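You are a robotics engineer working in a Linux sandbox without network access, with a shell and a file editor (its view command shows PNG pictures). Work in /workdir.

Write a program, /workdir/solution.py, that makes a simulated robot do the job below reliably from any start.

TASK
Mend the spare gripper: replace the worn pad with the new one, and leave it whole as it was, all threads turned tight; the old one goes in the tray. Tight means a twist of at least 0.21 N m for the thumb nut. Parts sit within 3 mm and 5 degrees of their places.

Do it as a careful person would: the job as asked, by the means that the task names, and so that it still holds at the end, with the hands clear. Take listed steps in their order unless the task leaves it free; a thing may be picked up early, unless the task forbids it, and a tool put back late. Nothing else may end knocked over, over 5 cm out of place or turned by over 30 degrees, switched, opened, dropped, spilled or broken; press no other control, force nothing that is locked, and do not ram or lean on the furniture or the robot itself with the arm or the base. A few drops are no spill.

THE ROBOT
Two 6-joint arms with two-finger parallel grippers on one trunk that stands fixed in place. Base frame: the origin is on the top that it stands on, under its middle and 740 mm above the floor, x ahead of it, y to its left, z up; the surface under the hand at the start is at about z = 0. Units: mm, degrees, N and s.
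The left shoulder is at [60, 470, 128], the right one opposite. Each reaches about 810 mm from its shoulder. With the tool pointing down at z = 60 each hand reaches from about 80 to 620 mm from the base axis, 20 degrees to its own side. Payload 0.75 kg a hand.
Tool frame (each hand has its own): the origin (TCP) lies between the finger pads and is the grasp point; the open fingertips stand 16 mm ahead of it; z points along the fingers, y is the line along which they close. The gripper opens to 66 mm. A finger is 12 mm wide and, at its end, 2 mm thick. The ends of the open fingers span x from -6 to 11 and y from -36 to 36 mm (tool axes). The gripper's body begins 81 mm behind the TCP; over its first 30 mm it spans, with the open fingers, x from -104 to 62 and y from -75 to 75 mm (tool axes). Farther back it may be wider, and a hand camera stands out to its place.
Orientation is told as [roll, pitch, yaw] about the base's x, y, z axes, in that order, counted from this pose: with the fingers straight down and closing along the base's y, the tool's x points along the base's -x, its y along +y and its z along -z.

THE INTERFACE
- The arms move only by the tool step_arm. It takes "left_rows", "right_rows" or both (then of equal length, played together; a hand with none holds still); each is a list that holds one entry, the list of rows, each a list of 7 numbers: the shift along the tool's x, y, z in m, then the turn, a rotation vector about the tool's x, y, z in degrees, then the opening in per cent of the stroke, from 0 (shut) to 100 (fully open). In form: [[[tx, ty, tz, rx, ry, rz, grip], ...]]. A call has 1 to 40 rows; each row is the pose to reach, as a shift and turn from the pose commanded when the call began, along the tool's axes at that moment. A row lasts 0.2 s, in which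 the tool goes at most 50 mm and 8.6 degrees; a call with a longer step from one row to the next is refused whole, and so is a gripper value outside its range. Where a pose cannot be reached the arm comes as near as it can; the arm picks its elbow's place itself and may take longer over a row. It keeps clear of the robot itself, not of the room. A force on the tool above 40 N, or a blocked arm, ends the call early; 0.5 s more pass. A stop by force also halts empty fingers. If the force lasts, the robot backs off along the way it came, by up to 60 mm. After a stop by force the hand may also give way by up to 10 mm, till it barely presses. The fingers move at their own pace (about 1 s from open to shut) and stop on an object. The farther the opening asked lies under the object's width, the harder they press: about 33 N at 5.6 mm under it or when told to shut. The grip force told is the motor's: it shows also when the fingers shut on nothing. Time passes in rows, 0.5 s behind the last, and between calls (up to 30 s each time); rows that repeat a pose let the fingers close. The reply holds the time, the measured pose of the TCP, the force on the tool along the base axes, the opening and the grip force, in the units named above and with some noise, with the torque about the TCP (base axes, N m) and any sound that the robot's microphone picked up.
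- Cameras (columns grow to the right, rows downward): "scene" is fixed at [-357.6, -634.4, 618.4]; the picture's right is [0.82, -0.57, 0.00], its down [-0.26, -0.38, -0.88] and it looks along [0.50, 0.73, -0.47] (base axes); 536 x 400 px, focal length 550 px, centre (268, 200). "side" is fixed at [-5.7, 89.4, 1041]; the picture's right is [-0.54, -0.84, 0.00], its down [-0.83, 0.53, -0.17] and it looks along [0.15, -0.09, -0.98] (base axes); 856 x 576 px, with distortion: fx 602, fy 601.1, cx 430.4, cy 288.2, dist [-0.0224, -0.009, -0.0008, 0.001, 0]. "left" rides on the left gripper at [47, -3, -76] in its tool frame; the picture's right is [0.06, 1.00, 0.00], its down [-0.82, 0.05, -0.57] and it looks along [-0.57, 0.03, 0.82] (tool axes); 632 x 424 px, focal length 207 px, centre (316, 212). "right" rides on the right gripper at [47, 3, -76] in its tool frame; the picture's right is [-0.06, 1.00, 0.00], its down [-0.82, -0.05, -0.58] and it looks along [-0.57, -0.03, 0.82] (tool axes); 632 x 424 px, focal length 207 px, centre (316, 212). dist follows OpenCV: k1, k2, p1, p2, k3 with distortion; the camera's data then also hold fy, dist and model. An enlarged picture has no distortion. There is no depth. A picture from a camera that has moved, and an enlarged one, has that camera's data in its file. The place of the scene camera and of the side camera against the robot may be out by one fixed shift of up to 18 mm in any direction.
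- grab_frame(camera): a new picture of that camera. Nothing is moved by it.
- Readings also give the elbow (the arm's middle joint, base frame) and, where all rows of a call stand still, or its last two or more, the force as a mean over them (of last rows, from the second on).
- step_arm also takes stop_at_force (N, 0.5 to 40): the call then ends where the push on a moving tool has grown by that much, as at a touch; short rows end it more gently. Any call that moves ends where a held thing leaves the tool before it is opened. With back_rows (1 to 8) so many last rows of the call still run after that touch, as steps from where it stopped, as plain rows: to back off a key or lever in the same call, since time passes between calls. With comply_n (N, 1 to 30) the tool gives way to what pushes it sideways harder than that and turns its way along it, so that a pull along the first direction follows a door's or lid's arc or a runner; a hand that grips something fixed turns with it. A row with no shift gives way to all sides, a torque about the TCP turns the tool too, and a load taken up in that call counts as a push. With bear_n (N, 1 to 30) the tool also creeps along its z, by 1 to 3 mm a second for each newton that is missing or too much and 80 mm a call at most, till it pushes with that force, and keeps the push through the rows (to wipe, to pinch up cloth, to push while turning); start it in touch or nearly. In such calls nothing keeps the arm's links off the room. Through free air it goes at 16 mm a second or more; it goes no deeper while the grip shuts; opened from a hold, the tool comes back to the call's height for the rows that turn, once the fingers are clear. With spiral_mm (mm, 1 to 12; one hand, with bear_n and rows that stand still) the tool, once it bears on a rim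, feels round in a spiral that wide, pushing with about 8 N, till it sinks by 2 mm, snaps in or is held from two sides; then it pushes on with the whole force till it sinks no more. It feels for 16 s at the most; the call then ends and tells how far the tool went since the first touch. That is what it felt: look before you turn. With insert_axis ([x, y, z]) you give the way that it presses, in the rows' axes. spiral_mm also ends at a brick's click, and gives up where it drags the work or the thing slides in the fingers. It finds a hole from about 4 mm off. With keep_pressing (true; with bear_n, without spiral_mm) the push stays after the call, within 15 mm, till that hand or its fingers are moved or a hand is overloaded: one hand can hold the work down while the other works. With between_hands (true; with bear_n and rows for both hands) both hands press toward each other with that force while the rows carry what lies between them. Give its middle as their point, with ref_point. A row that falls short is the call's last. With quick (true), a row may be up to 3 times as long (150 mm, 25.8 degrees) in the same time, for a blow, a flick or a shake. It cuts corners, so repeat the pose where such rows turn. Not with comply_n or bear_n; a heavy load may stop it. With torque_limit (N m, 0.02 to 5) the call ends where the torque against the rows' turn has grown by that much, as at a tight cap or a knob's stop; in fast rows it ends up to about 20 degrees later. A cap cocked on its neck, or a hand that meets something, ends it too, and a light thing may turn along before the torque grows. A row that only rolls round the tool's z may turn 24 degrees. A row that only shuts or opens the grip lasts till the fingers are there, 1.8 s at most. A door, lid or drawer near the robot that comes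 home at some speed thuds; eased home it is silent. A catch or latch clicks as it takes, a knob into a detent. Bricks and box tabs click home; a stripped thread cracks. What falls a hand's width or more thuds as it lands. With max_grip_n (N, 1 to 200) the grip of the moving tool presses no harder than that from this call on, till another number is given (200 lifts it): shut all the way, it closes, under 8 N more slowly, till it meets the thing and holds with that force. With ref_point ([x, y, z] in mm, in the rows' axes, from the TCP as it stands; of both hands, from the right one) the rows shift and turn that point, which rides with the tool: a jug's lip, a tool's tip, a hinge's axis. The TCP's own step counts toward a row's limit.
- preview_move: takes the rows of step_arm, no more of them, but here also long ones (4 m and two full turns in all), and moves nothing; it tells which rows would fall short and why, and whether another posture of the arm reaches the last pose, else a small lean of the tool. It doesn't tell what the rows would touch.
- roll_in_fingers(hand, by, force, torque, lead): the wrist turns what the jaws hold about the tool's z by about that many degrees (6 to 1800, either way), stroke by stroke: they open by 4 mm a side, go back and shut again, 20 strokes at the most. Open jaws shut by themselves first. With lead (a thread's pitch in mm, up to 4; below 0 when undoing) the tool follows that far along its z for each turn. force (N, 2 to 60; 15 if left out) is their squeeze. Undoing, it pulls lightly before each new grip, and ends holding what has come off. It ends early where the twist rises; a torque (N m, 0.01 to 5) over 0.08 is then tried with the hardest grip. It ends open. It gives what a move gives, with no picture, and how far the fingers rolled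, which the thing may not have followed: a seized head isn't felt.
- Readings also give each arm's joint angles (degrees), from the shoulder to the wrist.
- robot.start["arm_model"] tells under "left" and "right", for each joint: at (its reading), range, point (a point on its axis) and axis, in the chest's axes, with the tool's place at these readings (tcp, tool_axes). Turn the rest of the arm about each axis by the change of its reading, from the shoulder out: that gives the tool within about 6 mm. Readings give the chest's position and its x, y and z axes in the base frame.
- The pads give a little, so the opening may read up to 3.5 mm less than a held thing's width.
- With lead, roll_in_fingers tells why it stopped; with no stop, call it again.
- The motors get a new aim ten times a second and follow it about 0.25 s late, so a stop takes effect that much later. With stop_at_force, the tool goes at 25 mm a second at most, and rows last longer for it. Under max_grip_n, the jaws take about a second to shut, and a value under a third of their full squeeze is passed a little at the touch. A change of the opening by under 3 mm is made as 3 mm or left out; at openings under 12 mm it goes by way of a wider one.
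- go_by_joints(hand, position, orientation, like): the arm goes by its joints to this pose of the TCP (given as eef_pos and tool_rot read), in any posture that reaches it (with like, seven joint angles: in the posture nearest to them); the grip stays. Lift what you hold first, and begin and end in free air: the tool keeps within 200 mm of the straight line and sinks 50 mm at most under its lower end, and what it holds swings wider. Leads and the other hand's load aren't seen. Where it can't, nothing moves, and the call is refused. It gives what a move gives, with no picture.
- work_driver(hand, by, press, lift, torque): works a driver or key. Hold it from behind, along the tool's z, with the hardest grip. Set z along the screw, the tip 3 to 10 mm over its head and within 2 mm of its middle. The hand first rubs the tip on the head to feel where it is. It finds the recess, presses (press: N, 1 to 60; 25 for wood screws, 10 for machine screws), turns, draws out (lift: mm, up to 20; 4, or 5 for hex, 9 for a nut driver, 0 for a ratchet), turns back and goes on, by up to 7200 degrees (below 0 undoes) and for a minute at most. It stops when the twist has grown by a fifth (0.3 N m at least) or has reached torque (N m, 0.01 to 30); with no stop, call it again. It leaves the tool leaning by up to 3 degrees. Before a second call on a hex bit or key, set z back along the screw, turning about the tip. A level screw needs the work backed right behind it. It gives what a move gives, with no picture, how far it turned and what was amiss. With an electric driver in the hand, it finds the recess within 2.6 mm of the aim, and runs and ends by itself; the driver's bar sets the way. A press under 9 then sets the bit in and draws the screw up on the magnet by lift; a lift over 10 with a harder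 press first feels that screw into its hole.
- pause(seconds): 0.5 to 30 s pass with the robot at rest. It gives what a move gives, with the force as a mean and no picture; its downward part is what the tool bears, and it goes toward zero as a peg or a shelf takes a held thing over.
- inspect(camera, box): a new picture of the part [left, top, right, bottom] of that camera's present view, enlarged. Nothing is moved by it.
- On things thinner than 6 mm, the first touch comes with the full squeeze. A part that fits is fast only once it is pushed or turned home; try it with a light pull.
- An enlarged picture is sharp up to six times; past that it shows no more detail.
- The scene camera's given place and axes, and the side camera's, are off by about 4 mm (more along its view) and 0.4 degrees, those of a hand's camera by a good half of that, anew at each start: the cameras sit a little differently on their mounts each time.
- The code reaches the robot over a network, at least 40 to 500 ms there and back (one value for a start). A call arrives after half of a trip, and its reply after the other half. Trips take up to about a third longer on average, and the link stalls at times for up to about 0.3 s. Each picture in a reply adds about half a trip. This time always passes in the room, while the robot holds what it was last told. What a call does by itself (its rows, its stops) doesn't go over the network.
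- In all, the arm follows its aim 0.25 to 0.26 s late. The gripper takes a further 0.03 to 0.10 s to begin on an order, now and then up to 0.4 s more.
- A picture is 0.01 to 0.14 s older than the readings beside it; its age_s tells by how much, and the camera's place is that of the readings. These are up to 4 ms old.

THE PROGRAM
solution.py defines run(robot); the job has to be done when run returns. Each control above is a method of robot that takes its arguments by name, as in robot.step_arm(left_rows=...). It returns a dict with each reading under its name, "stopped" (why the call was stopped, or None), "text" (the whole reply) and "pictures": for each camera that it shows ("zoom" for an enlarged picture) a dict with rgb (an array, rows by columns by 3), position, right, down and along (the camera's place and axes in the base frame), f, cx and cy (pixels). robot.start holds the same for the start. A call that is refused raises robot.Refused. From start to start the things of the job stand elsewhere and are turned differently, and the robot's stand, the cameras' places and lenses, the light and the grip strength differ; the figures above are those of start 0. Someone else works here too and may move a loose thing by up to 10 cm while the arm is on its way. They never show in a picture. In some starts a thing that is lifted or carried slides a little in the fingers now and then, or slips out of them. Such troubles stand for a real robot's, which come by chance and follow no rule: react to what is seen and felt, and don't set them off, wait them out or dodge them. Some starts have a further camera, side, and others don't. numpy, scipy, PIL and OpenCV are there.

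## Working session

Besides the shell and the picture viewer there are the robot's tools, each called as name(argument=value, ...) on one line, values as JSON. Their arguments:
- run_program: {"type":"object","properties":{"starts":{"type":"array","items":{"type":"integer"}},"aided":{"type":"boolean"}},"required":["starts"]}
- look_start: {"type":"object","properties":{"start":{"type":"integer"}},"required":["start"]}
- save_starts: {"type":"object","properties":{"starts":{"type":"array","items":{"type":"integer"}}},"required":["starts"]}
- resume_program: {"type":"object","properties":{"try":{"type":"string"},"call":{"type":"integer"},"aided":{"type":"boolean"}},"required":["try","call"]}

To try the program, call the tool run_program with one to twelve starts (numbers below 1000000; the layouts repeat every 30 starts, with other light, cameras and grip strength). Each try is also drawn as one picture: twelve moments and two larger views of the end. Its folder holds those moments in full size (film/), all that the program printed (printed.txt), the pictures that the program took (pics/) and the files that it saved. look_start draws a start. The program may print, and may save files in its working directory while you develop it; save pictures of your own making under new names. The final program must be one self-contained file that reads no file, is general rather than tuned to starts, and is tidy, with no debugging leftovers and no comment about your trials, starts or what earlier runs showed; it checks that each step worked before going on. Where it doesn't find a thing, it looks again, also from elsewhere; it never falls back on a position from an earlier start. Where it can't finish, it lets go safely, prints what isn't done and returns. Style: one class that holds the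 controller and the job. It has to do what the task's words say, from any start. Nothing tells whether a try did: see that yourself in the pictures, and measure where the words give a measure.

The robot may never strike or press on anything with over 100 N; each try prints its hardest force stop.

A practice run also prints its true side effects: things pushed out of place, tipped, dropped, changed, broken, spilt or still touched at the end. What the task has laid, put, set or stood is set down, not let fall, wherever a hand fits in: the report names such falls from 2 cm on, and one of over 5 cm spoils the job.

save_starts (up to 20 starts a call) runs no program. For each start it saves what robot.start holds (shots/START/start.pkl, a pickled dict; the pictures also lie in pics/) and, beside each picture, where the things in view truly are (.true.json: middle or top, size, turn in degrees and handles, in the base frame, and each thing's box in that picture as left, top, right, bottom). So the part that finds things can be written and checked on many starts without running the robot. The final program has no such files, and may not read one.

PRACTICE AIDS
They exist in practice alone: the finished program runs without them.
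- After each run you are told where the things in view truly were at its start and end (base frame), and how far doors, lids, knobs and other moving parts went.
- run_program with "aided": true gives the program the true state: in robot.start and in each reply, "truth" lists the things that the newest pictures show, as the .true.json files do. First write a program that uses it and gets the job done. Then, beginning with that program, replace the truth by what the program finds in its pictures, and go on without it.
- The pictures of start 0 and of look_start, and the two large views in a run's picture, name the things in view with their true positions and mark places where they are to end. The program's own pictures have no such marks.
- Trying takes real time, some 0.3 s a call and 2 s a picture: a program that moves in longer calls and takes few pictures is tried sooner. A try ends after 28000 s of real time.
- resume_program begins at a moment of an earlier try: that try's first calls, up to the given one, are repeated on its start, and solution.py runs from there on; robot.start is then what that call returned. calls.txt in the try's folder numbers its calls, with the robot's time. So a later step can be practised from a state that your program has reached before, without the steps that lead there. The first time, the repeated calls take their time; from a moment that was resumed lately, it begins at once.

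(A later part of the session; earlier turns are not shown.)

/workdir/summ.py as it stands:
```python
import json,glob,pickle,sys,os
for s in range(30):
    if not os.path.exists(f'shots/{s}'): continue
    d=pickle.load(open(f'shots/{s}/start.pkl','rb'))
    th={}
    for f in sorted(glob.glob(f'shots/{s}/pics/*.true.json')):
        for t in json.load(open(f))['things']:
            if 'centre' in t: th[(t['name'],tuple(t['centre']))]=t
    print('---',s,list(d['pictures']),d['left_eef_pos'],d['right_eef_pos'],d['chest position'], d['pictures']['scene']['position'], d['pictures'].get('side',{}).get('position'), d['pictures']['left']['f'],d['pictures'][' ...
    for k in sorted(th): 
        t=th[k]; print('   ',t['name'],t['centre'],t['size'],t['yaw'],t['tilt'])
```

```bash
cd /workdir && ls && ls src dev runs && cat src/a_geom.py
```

```text
dev
gam.py
mont.py
pics
runs
shots
solution.py
src
start0
summ.py
dev:
ba.py
base0.py
e1.py
e2.py
e3.py
e4.py
lib.py
m1.py
m2.py
m3.py
m4.py
m5.py
m6.py
m7.py
m8.py
m9.py
meas.py
plot.py
vis0.py

runs:
003_start14
004_start1
005_start1
006_start1
007_start10
007_start3

src:
a_geom.py
b_vis.py
"""Mend the spare gripper: swap its worn pad for the new one.

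Lengths are in mm and angles in degrees; a pose is a 4 x 4 matrix in the base frame.
The arms' readings are off by millimetres and degrees, so every part is located by fitting
its known shape to a hand camera's picture, and the hand moves relative to what it has seen.
"""
import cv2
import numpy as np
from scipy.ndimage import gaussian_filter1d, map_coordinates
from scipy.optimize import least_squares
from scipy.spatial import ConvexHull
from scipy.spatial.transform import Rotation


# ---------------------------------------------------------------- poses

def pose(position=(0, 0, 0), turn=(0, 0, 0)):
    """The pose at a position, turned by a rotation vector or matrix."""
    T = np.eye(4)
    T[:3, :3] = turn if np.ndim(turn) == 2 else Rotation.from_rotvec(turn, degrees=True).as_matrix()
    T[:3, 3] = position
    return T


def level(position, yaw=0.0):
    return pose(position, (0, 0, yaw))


def inv(T):
    return pose(-T[:3, :3].T @ T[:3, 3], T[:3, :3].T)


def apply(T, points):
    return np.asarray(points, float) @ T[:3, :3].T + T[:3, 3]


def rotvec(R):
    return Rotation.from_matrix(R[:3, :3]).as_rotvec(degrees=True)


def gap(A, B):
    """The shift and turn that lead from pose B to pose A."""
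    return np.r_[A[:3, 3] - B[:3, 3], rotvec(A[:3, :3] @ B[:3, :3].T)]


def twist(v, centre):
    """The small motion v (shift, turn) about a centre."""
    return pose(centre + v[:3], v[3:]) @ pose(-centre)


def yaw_of(T):
    return np.degrees(np.arctan2(-T[0, 1], T[1, 1]))


def tilt_of(T):
    return np.degrees(np.arccos(np.clip(T[2, 2], -1, 1)))


def raised(T, height):
    return pose((0, 0, height)) @ T


def at_height(T, z):
    return raised(T, z - T[2, 3])


DOWN = pose(turn=(0, 180, 0))


def downward(position, yaw):
    """The tool pose with the fingers straight down."""
    return level(position, yaw) @ DOWN


# ---------------------------------------------------------------- shapes

PAINTS = {"blue": (19, 45, 80), "brass": (100, 72, 25), "orange": (165, 80, 20), "brown": (72, 54, 40),
          "red": (130, 30, 27), "table": (118, 103, 84), "steel": (120, 112, 106), "dark": (46, 42, 40),
          "black": (28, 25, 23), "finger": (30, 26, 22), "unknown": (0, 0, 0)}
PAINT = {name: i for i, name in enumerate(PAINTS)}
NO_POINTS = np.zeros((0, 3))


def hull(points, paint, edges=(), radius=0.0):
    """A convex solid; edges are the (start, end) pairs along which its outline is looked for."""
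    points = np.asarray(points, float)
    samples, ways = [NO_POINTS], [NO_POINTS]
    for a, b in np.asarray(edges, float):
        length = np.linalg.norm(b - a)
        n = int(np.clip(length / 1.3, 1, 50))
        samples.append(a + np.outer((np.arange(n) + 0.5) / n, b - a))
        ways.append(np.tile((b - a) / length, (n, 1)))
    return {"planes": np.unique(ConvexHull(points).equations.round(6), axis=0), "paint": PAINT[paint],
            "corners": points, "samples": np.vstack(samples), "ways": np.vstack(ways), "radius": radius}


def box(xs, ys, zs, paint, radius=0.0, traced=True):
    """A box whose edges are rounded by a radius."""
    core = np.sort([xs, ys, zs], axis=1) + np.array([radius, -radius])
    corners = np.array([(x, y, z) for x in core[0] for y in core[1] for z in core[2]])
    edges = [(corners[i], corners[i | bit]) for i in range(8) for bit in (1, 2, 4) if not i & bit]
    if radius:
        outward = np.sign(corners - corners.mean(axis=0))[:, None] * np.vstack([np.eye(3), (1 - np.eye(3)) / 2 ** 0.5])
        corners = (corners[:, None] + radius * outward).reshape(-1, 3)
    return hull(corners, paint, edges if traced else (), radius)


def cylinder(x, y, radius, zs, paint, traced=True):
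    angles = np.linspace(0, 2 * np.pi, 48 if radius > 6 else 16, endpoint=False)
    rims = [np.c_[x + radius * np.cos(angles), y + radius * np.sin(angles), z + 0 * angles] for z in zs]
    edges = [(rim[i - 1], rim[i]) for rim in rims for i in range(len(rim))]
    return hull(np.vstack(rims), paint, edges if traced else ())


def moved(solids, T):
    back = inv(T)
    return [dict(s, planes=s["planes"] @ back, corners=apply(T, s["corners"]), samples=apply(T, s["samples"]),
                 ways=s["ways"] @ T[:3, :3].T) for s in solids]


def pad_shape(paint):
    """A pad with its T-shaped tenon towards -y."""
    return [box((-20, 20), (-10, 10), (0, 52), paint, 2.0), box((-7, 7), (-16, -10), (0, 24), paint),
            box((-13, 13), (-23, -16), (0, 24.5), paint, 0.5)]


# Each part's origin is on its underside. "seat" is its place in the spare gripper's frame, whose origin is on
# the table under the stud of the worn jaw, with y towards the other jaw. It is gripped across its x axis,
# "width" wide, with the fingertips at "hold".
PARTS = {
    "nut": {"shape": [cylinder(0, 0, 14.9, (6.5, 18), "brass"), cylinder(0, 0, 8, (0, 6.5), "brass", False)],
            "colour": "brass", "seat": (0, 0, 98), "width": 30, "hold": (0, 0, 8), "middle": (0, 0, 12)},
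    "keeper": {"shape": [box((-18, 18), (-26, 38), (0, 10), "blue")],
               "colour": "blue", "seat": (0, 0, 88), "width": 36, "hold": (0, 8, 3), "middle": (0, 6, 5)},
    "worn pad": {"shape": pad_shape("brown"),
                 "colour": "brown", "seat": (0, 50, 62), "width": 40, "hold": (0, 0, 27), "middle": (0, -2, 25)},
    "new pad": {"shape": pad_shape("orange"),
                "colour": "orange", "seat": (0, 50, 62), "width": 40, "hold": (0, 0, 27), "middle": (0, -2, 25)},
    "tray": {"shape": [box((-65, 65), (-55, 55), (0, 30), "red", 5.0)], "colour": "red", "middle": (0, 0, 15)},
}
SPAN = 196
OTHER_JAW = level((0, SPAN, 0), 180)
JAW = [box((-20, 20), (-26, 38), (56, 88), "steel")]
BODY = [box((-50, 50), (-52, SPAN + 52), (0, 9), "black"), box((-35.5, 35.5), (-30, SPAN + 30), (9, 56), "dark", 3.0),
        box((22, 33.5), (-28, SPAN + 28), (56, 58), "steel"), box((-22, -33.5), (-28, SPAN + 28), (56, 58), "steel")]
TABLE = [box((-1500, 1500), (-1500, 1500), (-20, 0), "table", traced=False)]
ROBOT = ([cylinder(0, 0, 52, (0, 65), "unknown", False), cylinder(0, 0, 38, (0, 130), "unknown", False),
          cylinder(-5, 0, 28, (0, 400), "unknown", False)]
         + [cylinder(60, y, r, (0, z), "unknown", False) for y in (-470, 470) for r, z in ((112, 30), (80, 170))])
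LEAFLET = [hull([(x, y, z) for y in (-212, 212) for x, z in ((0, 0), (134, 266), (195, 0))], "unknown")]

STROKE = 66.0
TIP = np.array([2.3, 0, 16])      # the middle of the fingertips' edge in the tool frame


def seated(names):
    return [s for name in names for s in moved(PARTS[name]["shape"], pose(PARTS[name]["seat"]))]


def rig_shape(names):
    """The spare gripper with the named parts on its worn jaw."""
    return BODY + JAW + seated(names) + moved(JAW + seated(("nut", "keeper", "new pad")), OTHER_JAW)


def finger_shape(opening):
    """What the fingers hide from their camera, in the tool frame."""
    blade = [(9, -0.5, 17), (-4, -0.5, 17), (9, 2.8, 17), (-4, 2.8, 17), (20, 3.5, -25), (20, 22, -25),
             (-33, 7, -54), (-33, 35, -54), (20, 7, -54), (20, 35, -54)]
    knuckle = [(x, y, z) for x in (-27, 30) for y in (7.5, 34) for z in (-47, -70)]
    return [hull((np.array(points) + (0, opening / 2, 0)) * (1, side, 1), "finger")
            for side in (-1, 1) for points in (blade, knuckle)]


def hand_points(opening):
    """Points on the side of the gripper that faces the work, in the tool frame."""
    def grid(xs, ys, z):
        return [(x, y, z) for x in np.linspace(*xs, 9) for y in np.linspace(*ys, 7)]
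    finger = [(x, side * (opening / 2 + y), z) for side in (-1, 1) for z, xs, ys in (
        (16, (-3, 8), (0, 2)), (0, (-9, 12), (2, 9)), (-16, (-16, 16), (4, 16)), (-32, (-22, 20), (6, 23)),
        (-50, (-30, 28), (8, 32))) for x in xs for y in ys]
    return np.array(finger + grid((-45, 40), (-76, 76), -78) + grid((-105, -45), (-36, 36), -80)
                    + grid((40, 68), (-24, 24), -66), float)


def clearance(points, solids):
    """A lower bound of the distance between points and solids; below zero where they overlap."""
    return min((points @ s["planes"][:, :3].T + s["planes"][:, 3]).max(axis=1).min() for s in solids)
```

```bash
cd /workdir && cat src/b_vis.py && cat dev/base0.py
```

```text
# ---------------------------------------------------------------- pictures
# A view is a picture with its camera's f, cx, cy and pose, and with "mask": what stands in front of the lens.

SHADE = np.eye(3, dtype=np.float32) - 0.2     # weighs a change of hue above one of brightness
PAINT_TONES = np.log(np.array(list(PAINTS.values())) + 10.0) @ SHADE


def camera_pose(picture):
    axes = np.column_stack([picture["right"], picture["down"], picture["along"]])
    return pose(picture["position"], Rotation.from_matrix(axes).as_matrix())


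def project(view, points):
    seen = apply(inv(view["pose"]), points)
    return seen[..., :2] / np.maximum(seen[..., 2:], 1.0) * view["f"] + (view["cx"], view["cy"])


def rays(view, pixels):
    """The lines of sight through pixels, scaled to a depth of 1."""
    flat = (np.asarray(pixels, float) - (view["cx"], view["cy"])) / view["f"]
    return np.concatenate([flat, np.ones_like(flat[..., :1])], axis=-1) @ view["pose"][:3, :3].T


def at_level(view, pixel, z):
    """Where the line of sight through a pixel comes down to the height z."""
    eye, way = view["pose"][:3, 3], rays(view, pixel)
    return eye + way * (z - eye[2]) / min(way[2], -1e-3)


def cast(view, pixels, solids):
    """Depth, paint and index of the first solid behind each pixel."""
    eye, ways = view["pose"][:3, 3], rays(view, pixels)
    depth, paint, index = np.full(len(ways), np.inf), np.full(len(ways), PAINT["unknown"]), np.full(len(ways), -1)
    for i, solid in enumerate(solids):
        normals = solid["planes"][:, :3]
        slope = ways @ normals.T
        reach = -(normals @ eye + solid["planes"][:, 3]) / np.where(slope == 0, 1e-12, slope)
        near = np.where(slope < 0, reach, -np.inf).max(axis=1)
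        hit = (near < np.where(slope >= 0, reach, np.inf).min(axis=1)) & (near > 0) & (near < depth)
        depth[hit], paint[hit], index[hit] = near[hit], solid["paint"], i
    return depth, paint, index


def colour_mask(view, colour):
    tone = np.log(cv2.GaussianBlur(view["rgb"].astype(np.float32), (0, 0), 0.7) + 10)
    warm, yellow = tone[..., 0] - tone[..., 1], tone[..., 1] - tone[..., 2]
    bright = tone.mean(axis=2)
    tests = {"blue": lambda: (warm < -0.22) & (yellow < -0.17),
             "brass": lambda: (warm > 0.08) & (warm < 0.44) & (yellow > 0.44) & (yellow > 1.8 * warm),
             "orange": lambda: (warm > 0.45) & (yellow > 0.5),
             "red": lambda: (warm > 0.6) & (yellow < 0.36),
             "brown": lambda: (warm > 0.17) & (warm < 0.42) & (yellow > 0.1) & (yellow < 0.38) & (bright < 4.4),
             "table": lambda: (abs(warm - 0.1) < 0.14) & (yellow > 0.1) & (yellow < 0.34) & (bright > 4.15),
             "white": lambda: (abs(warm) < 0.16) & (abs(yellow) < 0.11) & (bright > 4.6)}
    return tests[colour]()


def blobs(view, colour, z, least, most):
    """The patches of a colour that measure least to most mm^2 if they are at height z, as (place, area, mask)."""
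    mask = cv2.morphologyEx(colour_mask(view, colour).astype(np.uint8), cv2.MORPH_CLOSE, np.ones((3, 3), np.uint8))
    count, labels, stats, middles = cv2.connectedComponentsWithStats(mask)
    found = []
    for i in range(1, count):
        if stats[i, cv2.CC_STAT_AREA] < 12:
            continue
        place = at_level(view, middles[i] + 0.5, z)
        area = stats[i, cv2.CC_STAT_AREA] * (apply(inv(view["pose"]), place)[2] / view["f"]) ** 2
        if least < area < most and np.abs(place[:2]).max() < 800:
            found.append((place, area, labels == i))
    return found


def outline(view, solids, others):
    """The visible outline points of solids: place, normal in the picture, and the step in tone across them."""
    eye, points, ways, owner = view["pose"][:3, 3], [], [], []
    for i, solid in enumerate(solids):
        P, D = solid["samples"], solid["ways"]
        if solid["radius"] and len(P):
            out = np.cross(D, P - eye)
            out *= np.sign(((P - solid["corners"].mean(axis=0)) * out).sum(axis=1, keepdims=True))
            P = P + solid["radius"] * out / (np.linalg.norm(out, axis=1, keepdims=True) + 1e-9)
        points.append(P)
        ways.append(D)
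        owner.append(np.full(len(P), i))
    points, ways, owner = np.vstack(points), np.vstack(ways), np.concatenate(owner)
    depth, pixels = apply(inv(view["pose"]), points)[:, 2], project(view, points)
    along = project(view, points + ways) - pixels
    length = np.linalg.norm(along, axis=1)
    keep = ((depth > 20) & (length * depth / view["f"] > 0.25) & (pixels > 4).all(axis=1)
            & (pixels < np.subtract(view["rgb"].shape[1::-1], 5)).all(axis=1))
    points, owner, depth, pixels = points[keep], owner[keep], depth[keep], pixels[keep]
    normals = along[keep][:, ::-1] * (-1, 1) / length[keep, None]
    aside = normals * (0.7 * view["f"] / depth)[:, None]
    (d0, paint0, own0), (d1, paint1, own1) = (cast(view, pixels + s * aside, solids + others + view["mask"])
                                              for s in (-1, 1))
    keep = (((own0 == owner) ^ (own1 == owner)) & (paint0 != paint1) & (np.maximum(paint0, paint1) < PAINT["unknown"])
            & (np.where(own0 == owner, d1, d0) > depth - 2.5))
    return points[keep], normals[keep], (PAINT_TONES[paint1] - PAINT_TONES[paint0])[keep]


def find_edges(view, pixels, normals, steps, reach):
    """How far along its normal each expected step in tone shows in the picture, and how clearly (0 to 1)."""
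    offsets = np.arange(-reach - 3, reach + 3.1, 0.5)
    line = pixels[:, None] + normals[:, None] * offsets[:, None] - 0.5
    rgb = view["rgb"].astype(np.float32) + 10
    profile = np.mean([cv2.remap(rgb, (line + w * normals[:, None, ::-1] * (1, -1)).astype(np.float32), None,
                                 cv2.INTER_LINEAR, borderMode=cv2.BORDER_REPLICATE) for w in (-1.2, 0, 1.2)], axis=0)
    weights = (steps / (steps ** 2).sum(axis=1, keepdims=True)) @ SHADE
    rise = 2 * gaussian_filter1d((np.log(profile) * weights[:, None]).sum(axis=2), 2.0, axis=1, order=1)
    score = np.minimum(rise, 0.25) * np.exp(-0.5 * (offsets / (0.9 * reach)) ** 2) + 0.01 * rise
    rows, best = np.arange(len(pixels)), score[:, 6:-6].argmax(axis=1) + 6
    # The logarithm pulls an edge to its dark side, so the place is taken from the plain values.
    weights = weights / profile[rows, best]
    slope = gaussian_filter1d((profile * weights[:, None]).sum(axis=2), 2.0, axis=1, order=1)
    strength = rise[rows, best]
    for _ in range(5):
        best = best + np.sign(slope[rows, best + 1] - slope[rows, best - 1]).astype(int) * (
            np.maximum(slope[rows, best + 1], slope[rows, best - 1]) > slope[rows, best])
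    a, b, c = (slope[rows, best + k] for k in (-1, 0, 1))
    clear = (strength > 0.03) & (b >= a) & (b >= c)
    fine = 0.25 * (a - c) / np.where(clear, a - 2 * b + c - 1e-9, -np.inf)
    return offsets[best] + fine, clear * np.minimum(strength / 0.12, 1)


def fit(views, solids, guess, others, spread, centre, reach):
    """Fit a shape's pose to its outline in views; returns the pose and the share of the outline that was found.

    The guess is trusted to within spread (shifts and turns about centre, in the shape's axes),
    and edges are first looked for reach mm to either side.
    """
    v, centre, spread, share = np.zeros(6), np.asarray(centre, float), np.asarray(spread, float), 0.0
    for shrink in (1, 0.7, 0.45, 0.28, 0.16, 0.1, 0):
        T, seen = guess @ twist(v, centre), []
        for view in views:
            points, normals, steps = outline(view, moved(solids, T), others)
            if len(points):
                scale = view["f"] / apply(inv(view["pose"]) @ T, centre)[2]
                pixels, wide = project(view, points), float(np.clip(np.round(reach * shrink * scale), 3, 80))
                offsets, clear = find_edges(view, pixels, normals, steps, wide)
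                seen.append((view, apply(inv(T), points), normals, (pixels * normals).sum(axis=1) + offsets, clear,
                             np.full(len(points), wide), np.full(len(points), max(1.5, 0.5 * scale))))
        if sum(len(s[1]) for s in seen) < 20:
            return guess, 0.0
        clear, wide, close = (np.concatenate([s[k] for s in seen]) for k in (4, 5, 6))

        def misses(w):
            at = guess @ twist(w, centre)
            return np.concatenate([(project(s[0], apply(at, s[1])) * s[2]).sum(axis=1) - s[3] for s in seen])

        for k in range(5):
            miss = misses(v)
            J = np.stack([(misses(v + 1e-3 * e) - miss) / 1e-3 for e in np.eye(6)], axis=1)
            soft = np.maximum(wide / 2.5 * 0.75 ** k, 0.6 * close)
            weight = clear / (1 + (miss / soft) ** 2) ** 2 / (3 * soft) ** 2
            v = v - np.linalg.solve(J.T @ (J * weight[:, None]) + np.diag(spread ** -2.0),
                                    J.T @ (weight * miss) + v / spread ** 2)
        share = float(np.mean((clear > 0) & (np.abs(misses(v)) < close)))
    return guess @ twist(v, centre), share


def silhouette(view, solids):
    mask = np.zeros(view["rgb"].shape[:2], np.uint8)
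    for solid in solids:
        pixels = np.clip(project(view, solid["corners"]) - 0.5, -4000, 4000)
        cv2.fillConvexPoly(mask, cv2.convexHull(np.round(pixels * 8).astype(np.int32)), 1, shift=3)
    return mask > 0


def overlap(a, b):
    return (a & b).sum() / max((a | b).sum(), 1)


def match_patch(view, part, patch, place, turns):
    """The poses on the table, best first, in which a part's silhouette covers a patch of the picture."""
    free = ~silhouette(view, view["mask"])
    goal = at_level(view, np.argwhere(patch).mean(axis=0)[::-1] + 0.5, place[2])
    matches = []
    for turn in turns:
        T = turn.copy()
        T[:2, 3] = (place - apply(turn, part["middle"]))[:2]
        for _ in range(2):
            shown = silhouette(view, moved(part["shape"], T)) & free
            if shown.any():
                moments = cv2.moments(shown.astype(np.uint8))
                middle = np.array([moments["m10"], moments["m01"]]) / moments["m00"] + 0.5
                T[:2, 3] += (goal - at_level(view, middle, place[2]))[:2]
        matches.append((overlap(silhouette(view, moved(part["shape"], T)) & free, patch & free), T))
    return sorted(matches, key=lambda match: -match[0])

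import numpy as np, cv2, pickle, time
from scipy.spatial.transform import Rotation as Rot
R0=np.diag([-1.,1,-1])
np.set_printoptions(precision=2,suppress=True,linewidth=160)
def rpy(a): return Rot.from_euler('xyz',a,degrees=True).as_matrix()@R0
def torpy(R): return Rot.from_matrix(R@R0).as_euler('xyz',degrees=True)
def proj(p,X):
    d=np.array(X,float)-p['position']
    return np.array([d@p['right'],d@p['down']])/(d@p['along'])*p['f']+[p['cx'],p['cy']]
class C:
    def __init__(s,robot):
        s.r=robot; s.last=dict(robot.start); s.log=[]
        s.cmd={h:(np.array(s.last[h+'_eef_pos']),rpy(s.last[h+'_tool_rot'])) for h in('left','right')}
        s.grip={h:s.last[h+'_opening']/66*100 for h in s.cmd}
    def call(s,name,tag='',verbose=False,**kw):
        r=getattr(s.r,name)(**kw)
        s.last.update(r)
        s.log.append((name,tag,{k:v for k,v in kw.items()},r,{h:s.cmd[h] for h in s.cmd}))
        if verbose: print(name,tag,list(r.get('pictures',{})),r['text'])
        return r
    def show(s,h,tag=""):
        r=s.last
        print(tag,'t',r['time'],'cmd',s.cmd[h][0],torpy(s.cmd[h][1]),'read',r[h+'_eef_pos'],r[h+'_tool_rot'],'F',r[h+'_wrist_force'],r[h+'_moment'],'g',r[h+'_opening'],r[h+'_finger_force'],r['stopped'])
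    def move(s,h,p=None,R=None,grip=None,step=25,astep=6,hold=1,tag='',verbose=False,**kw):
        p0,Ra=s.cmd[h]
        p=p0 if p is None else np.array(p,float); R=Ra if R is None else R
        if grip is not None: s.grip[h]=grip
        d=Ra.T@(p-p0); w=Rot.from_matrix(Ra.T@R).as_rotvec(degrees=True)
        n=int(max(1,np.ceil(np.linalg.norm(d)/step),np.ceil(np.linalg.norm(w)/astep)))
        rows=[[*(d*k/n/1000),*(w*k/n),s.grip[h]] for k in range(1,n+1)]
        rows+=rows[-1:]*hold
        s.cmd[h]=(p,R)
        r=s.call('step_arm',tag,verbose,**{h+'_rows':[[list(map(float,x)) for x in rows]]},**kw)
        s.show(h,tag)
        return r
    def pic(s,cam,tag):
        p=s.call('grab_frame',tag,camera=cam)['pictures'][cam]
        cv2.imwrite(tag+'.png',p['rgb'][:,:,::-1]); return p
    def zoom(s,cam,box,tag):
        p=s.call('inspect',tag,camera=cam,box=[int(b) for b in box])['pictures']['zoom']
        cv2.imwrite(tag+'.png',p['rgb'][:,:,::-1]); return p
    def zoomat(s,cam,p,X,h,tag):
        u,v=proj(p,X); H,W=p['rgb'].shape[:2]; w=h*W/H
        u=np.clip(u,w,W-w); v=np.clip(v,h,H-h)
        return s.zoom(cam,[u-w,v-h,u+w,v+h],tag)
    def truth(s,name,pick=min):
        return pick([t for t in s.last['truth'] if t['name']==name],key=lambda t:t['centre'][1])
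    def save(s): pickle.dump(s.log,open('log.pkl','wb'))
import builtins
_LOG=open('log.txt','w')
def print(*a,**k): builtins.print(*a,file=_LOG,flush=True)
```

View /workdir/start0/pics/000_scene.png

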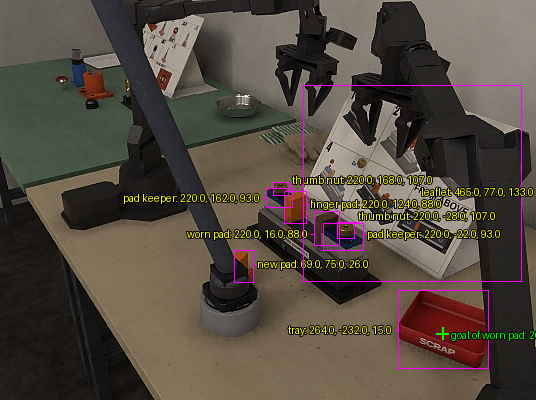

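```bash
cd /workdir && python summ.py | head -80; ls runs/*; cat dev/e4.py; cat dev/m9.py
```

```text
--- 0 ['scene', 'right', 'left', 'side'] [293.2, 198.5, 264.4] [284.0, -42.1, 262.7] [-0.1, 0.0, 128.0] [-357.6 -634.4  618.4] [  -5.7   89.4 1041. ] 206.6 (424, 632, 3)
    finger pad [220.0, 124.0, 88.0] [33.0, 40.0, 52.0] 90.0 0
    leaflet [465.0, 77.0, 133.0] [420.0, 193.0, 265.0] -91.0 0
    new pad [69.0, 75.0, 26.0] [33.0, 40.0, 52.0] -61.0 0
    pad keeper [220.0, -22.0, 93.0] [64.0, 36.0, 10.0] -90.0 0
    pad keeper [220.0, 162.0, 93.0] [64.0, 36.0, 10.0] 90.0 0
    thumb nut [220.0, -28.0, 107.0] [30.0, 30.0, 18.0] -90.0 0
    thumb nut [220.0, 168.0, 107.0] [30.0, 30.0, 18.0] -90.0 0
    tray [264.0, -232.0, 15.0] [130.0, 110.0, 30.0] -67.0 0
    worn pad [220.0, 16.0, 88.0] [33.0, 40.0, 52.0] -90.0 0
--- 1 ['scene', 'right', 'left', 'side'] [336.3, 108.5, 262.8] [292.1, -199.5, 307.4] [-0.1, 0.0, 128.1] [-192.4  403.6  712. ] [ 117.9  -34.2 1018.4] 206.6 (424, 632, 3)
    finger pad [270.0, 24.0, 88.0] [33.0, 40.0, 52.0] 90.0 0
    leaflet [551.0, -60.0, 133.0] [420.0, 193.0, 265.0] -95.0 0
    new pad [155.0, 40.0, 26.0] [33.0, 40.0, 52.0] -143.0 0
    pad keeper [270.0, -122.0, 93.0] [64.0, 36.0, 10.0] -90.0 0
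    pad keeper [270.0, 62.0, 93.0] [64.0, 36.0, 10.0] 90.0 0
    thumb nut [270.0, -128.0, 107.0] [30.0, 30.0, 18.0] -90.0 0
    thumb nut [270.0, 68.0, 107.0] [30.0, 30.0, 18.0] -90.0 0
    tray [287.0, -290.0, 15.0] [130.0, 110.0, 30.0] -88.0 0
    worn pad [270.0, -84.0, 88.0] [33.0, 40.0, 52.0] -90.0 0
--- 2 ['scene', 'right', 'left', 'side'] [336.3, 249.0, 264.2] [339.0, -97.3, 262.5] [-0.1, 0.0, 127.7] [-195.   584.7  598. ] [-70.8  47.2 951.1] 206.6 (424, 632, 3)
    finger pad [270.0, 124.0, 88.0] [33.0, 40.0, 52.0] 90.0 0
    leaflet [469.0, -28.0, 133.0] [420.0, 193.0, 265.0] -91.0 0
    new pad [135.0, 52.0, 26.0] [33.0, 40.0, 52.0] -46.0 0
    pad keeper [270.0, -22.0, 93.0] [64.0, 36.0, 10.0] -90.0 0
    pad keeper [270.0, 162.0, 93.0] [64.0, 36.0, 10.0] 90.0 0
    thumb nut [270.0, -28.0, 107.0] [30.0, 30.0, 18.0] -90.0 0
    thumb nut [270.0, 168.0, 107.0] [30.0, 30.0, 18.0] -90.0 0
    tray [151.0, -179.0, 15.0] [130.0, 110.0, 30.0] -89.0 0
    worn pad [270.0, 16.0, 88.0] [33.0, 40.0, 52.0] -90.0 0
--- 3 ['scene', 'right', 'left', 'side'] [332.6, 120.5, 263.0] [298.6, -189.1, 264.4] [0.1, -0.0, 128.0] [-278.1 -635.1  576.4] [-58.   44.6 946.8] 206.6 (424, 632, 3)
    finger pad [270.0, 24.0, 88.0] [33.0, 40.0, 52.0] 90.0 0
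    leaflet [470.0, -114.0, 133.0] [420.0, 193.0, 265.0] -93.0 0
    new pad [176.0, 156.0, 26.0] [33.0, 40.0, 52.0] 47.0 0
    pad keeper [270.0, -122.0, 93.0] [64.0, 36.0, 10.0] -90.0 0
    pad keeper [270.0, 62.0, 93.0] [64.0, 36.0, 10.0] 90.0 0
    thumb nut [270.0, -128.0, 107.0] [30.0, 30.0, 18.0] -90.0 0
    thumb nut [270.0, 68.0, 107.0] [30.0, 30.0, 18.0] -90.0 0
    tray [237.0, -306.0, 15.0] [130.0, 110.0, 30.0] -81.0 0
    worn pad [270.0, -84.0, 88.0] [33.0, 40.0, 52.0] -90.0 0
--- 4 ['scene', 'right', 'left', 'side'] [331.9, 121.5, 262.6] [317.4, -154.2, 285.2] [0.0, -0.2, 127.9] [-250.5  413.7  704.9] [ 114.3 -236.   979.5] 206.6 (424, 632, 3)
    finger pad [270.0, 24.0, 88.0] [33.0, 40.0, 52.0] 90.0 0
    leaflet [525.0, -97.0, 133.0] [420.0, 193.0, 265.0] -87.0 0
    new pad [192.0, 228.0, 26.0] [33.0, 40.0, 52.0] 147.0 0
    pad keeper [270.0, -122.0, 93.0] [64.0, 36.0, 10.0] -90.0 0
    pad keeper [270.0, 62.0, 93.0] [64.0, 36.0, 10.0] 90.0 0
    thumb nut [270.0, -128.0, 107.0] [30.0, 30.0, 18.0] -90.0 0
    thumb nut [270.0, 68.0, 107.0] [30.0, 30.0, 18.0] -90.0 0
    tray [176.0, -271.0, 15.0] [130.0, 110.0, 30.0] -88.0 0
    worn pad [270.0, -84.0, 88.0] [33.0, 40.0, 52.0] -90.0 0
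--- 5 ['scene', 'right', 'left', 'side'] [285.2, 43.0, 262.6] [294.3, -195.6, 264.3] [0.0, 0.0, 127.9] [-237.1  341.1  669.2] [ -58.6 -155.3  954.9] 206.6 (424, 632, 3)
    finger pad [270.0, -26.0, 88.0] [33.0, 40.0, 52.0] 90.0 0
    leaflet [474.0, -183.0, 133.0] [420.0, 193.0, 265.0] -93.0 0
    new pad [285.0, 124.0, 26.0] [33.0, 40.0, 52.0] -126.0 0
    pad keeper [270.0, -172.0, 93.0] [64.0, 36.0, 10.0] -90.0 0
    pad keeper [270.0, 12.0, 93.0] [64.0, 36.0, 10.0] 90.0 0
    thumb nut [270.0, -178.0, 107.0] [30.0, 30.0, 18.0] -90.0 0
    thumb nut [270.0, 18.0, 107.0] [30.0, 30.0, 18.0] -90.0 0
    tray [225.0, -344.0, 15.0] [130.0, 110.0, 30.0] -124.0 0
    worn pad [270.0, -134.0, 88.0] [33.0, 40.0, 52.0] -90.0 0
--- 6 ['scene', 'right', 'left', 'side'] [311.7, 168.4, 263.7] [284.5, -40.2, 262.9] [-0.1, -0.1, 128.1] [-329.6 -513.8  702.9] [-123.1  143.1  974.1] 206.6 (424, 632, 3)
    finger pad [170.0, 74.0, 88.0] [33.0, 40.0, 52.0] 90.0 0
    leaflet [400.0, 33.0, 133.0] [420.0, 193.0, 265.0] -100.0 0
    new pad [165.0, 240.0, 26.0] [33.0, 40.0, 52.0] -92.0 0
    pad keeper [170.0, -72.0, 93.0] [64.0, 36.0, 10.0] -90.0 0
    pad keeper [170.0, 112.0, 93.0] [64.0, 36.0, 10.0] 90.0 0
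    thumb nut [170.0, -78.0, 107.0] [30.0, 30.0, 18.0] -90.0 0
    thumb nut [170.0, 118.0, 107.0] [30.0, 30.0, 18.0] -90.0 0
    tray [74.0, -249.0, 15.0] [130.0, 110.0, 30.0] -60.0 0
    work gloves [502.0, 459.0, 13.0] [270.0, 161.0, 26.0] -102.0 0
    worn pad [170.0, -34.0, 88.0] [33.0, 40.0, 52.0] -90.0 0
--- 7 ['scene', 'right', 'left', 'side'] [281.0, 65.5, 262.4] [256.4, -132.5, 306.4] [-0.1, -0.1, 128.0] [-578.7 1009.2 1063.2] [ 67.6   8.6 998.7] 206.6 (424, 632, 3)
    finger pad [220.0, 24.0, 88.0] [33.0, 40.0, 52.0] 90.0 0
    leaflet [448.0, -55.0, 133.0] [420.0, 193.0, 265.0] -88.0 0
    new pad [143.0, 205.0, 26.0] [33.0, 40.0, 52.0] -153.0 0
    pad keeper [220.0, -122.0, 93.0] [64.0, 36.0, 10.0] -90.0 0
    pad keeper [220.0, 62.0, 93.0] [64.0, 36.0, 10.0] 90.0 0
    thumb nut [220.0, -128.0, 107.0] [30.0, 30.0, 18.0] -90.0 0
    thumb nut [220.0, 68.0, 107.0] [30.0, 30.0, 18.0] -90.0 0
    tray [228.0, -307.0, 15.0] [130.0, 110.0, 30.0] -93.0 0
runs/003_start14:
calls.txt
film
film.png
leaf.png
leafs.png
new.png
news.png
pics
printed.txt
solution.py
worn.png
worns.png

runs/004_start1:
calls.txt
film
film.png
log.pkl
pics
printed.txt
solution.py
y0.png
y135.png
y45.png
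z145.png
z170.png
z220.png
zy0.png
zy135.png
zy45.png
zz145.png
zz170.png
zz220.png

runs/005_start1:
a.png
b.png
c.png
calls.txt
cscene.png
cside.png
d0.png
d1.png
ds0.png
ds1.png
film
film.png
log.pkl
pics
printed.txt
solution.py
zb.png
zc.png

runs/006_start1:
F1scene.png
F1side.png
F2scene.png
F2side.png
F3scene.png
F3side.png
Pscene.png
Pside.png
calls.txt
film
film.png
fs-40.png
fs0.png
fs45.png
fs90.png
g0.png
g100.png
g30.png
g60.png
log.pkl
log.txt
pics
printed.txt
solution.py
v0.png
v1.png
v2.png
v3.png
v4.png
v5.png
v6.png
zg0.png
zg100.png
zg30.png
zg60.png
zv0.png
zv1.png
zv2.png
zv3.png
zv4.png
zv5.png
zv6.png

runs/007_start10:
calls.txt
film
film.png
log.pkl
log.txt
p0.png
p1.png
p10.png
p11.png
p12.png
p13.png
p14.png
p15.png
p16.png
p17.png
p18.png
p19.png
p2.png
p20.png
p21.png
p22.png
p23.png
p24.png
p25.png
p26.png
p27.png
p28.png
p29.png
p3.png
p30.png
p31.png
p4.png
p5.png
p6.png
p7.png
p8.png
p9.png
pics
printed.txt
solution.py

runs/007_start3:
calls.txt
film
film.png
log.pkl
log.txt
p0.png
p1.png
p10.png
p11.png
p12.png
p13.png
p14.png
p15.png
p16.png
p17.png
p18.png
p19.png
p2.png
p20.png
p21.png
p22.png
p23.png
p24.png
p25.png
p26.png
p27.png
p28.png
p29.png
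p3.png
p30.png
p31.png
p4.png
p5.png
p6.png
p7.png
p8.png
p9.png
pics
printed.txt
solution.py
def run(robot):
    c=C(robot); h='right'
    N=np.array(c.truth('thumb nut')['centre'])
    c.move('left',[250,380,280],rpy([0,0,-30]))
    c.move(h,[N[0],N[1],260],rpy([0,0,90]))
    c.move(h,[N[0],N[1],160])
    rng=np.random.default_rng(1); P0=np.array([N[0],N[1],160.])
    k=0
    for ax in range(3):
        for d in [-8,-6,-4,-2,0,2,4,6,8,6,4,2,0,-2,-4,-6,-8,0]:
            c.move(h,P0+np.eye(3)[ax]*d,hold=1,tag='s')
            if d in(-8,8,0): c.pic(h,'p%d'%k); k+=1
    for ax in range(3):
        for d in [-2,-1.5,-1,-.5,0,.5,1,1.5,2,1.5,1,.5,0,-.5,-1,-1.5,-2,0]:
            c.move(h,P0,rpy(np.eye(3)[ax]*d+[0,0,90]),hold=1,tag='r')
            if d in(-2,2): c.pic(h,'p%d'%k); k+=1
    c.move(h,P0+[0,0,20]); c.move(h,P0,hold=0)
    for i in range(8): c.call('pause',seconds=0.5 if i<4 else 3,tag='w'); c.show(h)
    for y in(150,120,60,30,90):
        c.move(h,R=rpy([0,0,y]),tag='y'); c.pic(h,'p%d'%k); k+=1
    c.log.append(('start','start',{},{k:v for k,v in robot.start.items() if k!='pictures'},{}))
    c.save()
from lib import *
import pickle
np.set_printoptions(precision=2,suppress=True,linewidth=160)
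L=pickle.load(open('../runs/006_start1/log.pkl','rb')); last={}; V=[]
R=np.array([[-0.0602, -0.8168, -0.5738], [0.9982, -0.0487, -0.0355], [0.0011, -0.5749, 0.8183]])
for n,tag,kw,r,cmd in L:
    last.update(r)
    if tag in('zg100','zg60','zg30'): V.append((dict(r['pictures']['zoom'],mask=[]),last['right_opening']))
def tips(o,g):
    t,bx,bz,ox,oy,ix,iy=g; out=[]
    for s in(-1,1):
        P=(np.array([(7.5,0,16),(bx,0,bz),(7.5,t,16),(bx,t,bz),(ox,oy,0),(ix,iy,0),(ox,iy,0),(ix,oy,0)])+(0,o/2,0))*(1,s,1)
        out.append(hull(P,'black',[(P[0],P[1]),(P[2],P[4]),(P[1],P[5])]))
        out[-1]['E']=[(P[0],P[1]),(P[2],P[4]),(P[1],P[5])]
    return out
def smp(o,g): return np.vstack([a+np.outer(np.linspace(.12,.88,12),b-a) for s in tips(o,g) for a,b in s['E']])
x=np.r_[1.6,-2.8,16.4,10,8,-8.6,1.9,49.6,3,-77.3,0,0,0]; x0=x.copy()
cam=lambda x:pose(x[7:10],Rotation.from_rotvec(x[10:],degrees=True).as_matrix()@Rotation.from_matrix(R).as_matrix())
for reach in(16,8,4,3):
    obs=[]
    for v,o in V:
        v['pose']=cam(x); X=smp(o,x[:7]); u=project(v,X); t=np.repeat(u[11::12]-u[::12],12,0); n=t[:,::-1]*(-1,1)/np.linalg.norm(t,axis=1)[:,None]
        sil=silhouette(v,tips(o,x[:7])); q=np.clip((u+4*n).astype(int),0,[631,423]); n[sil[q[:,1],q[:,0]]]*=-1
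        off,cl=find_edges(v,u,n,np.tile(PAINT_TONES[PAINT['table']]-PAINT_TONES[PAINT['black']],(len(u),1)),reach)
        obs.append((n,(u*n).sum(1)+off,cl*((u>5)&(u<[627,419])).all(1)))
    def res(x): return np.concatenate([((project(dict(v,pose=cam(x)),smp(o,x[:7]))*n).sum(1)-g)*c for (v,o),(n,g,c) in zip(V,obs)]+[(x-x0)/[1,2,1,3,3,3,3,3,3,3,.2,.2,.2]*.3])
    s=least_squares(res,x,loss='soft_l1',f_scale=.5); x=s.x
print(x,res(x).std()); print(np.sqrt(np.diag(np.linalg.inv(s.jac.T@s.jac)))*.3)Traceback (most recent call last):
  File "/workdir/summ.py", line 11, in <module>
    t=th[k]; print('   ',t['name'],t['centre'],t['size'],t['yaw'],t['tilt'])
             ~~~~~^^^^^^^^^^^^^^^^^^^^^^^^^^^^^^^^^^^^^^^^^^^^^^^^^^^^^^^^^^
BrokenPipeError: [Errno 32] Broken pipe
```

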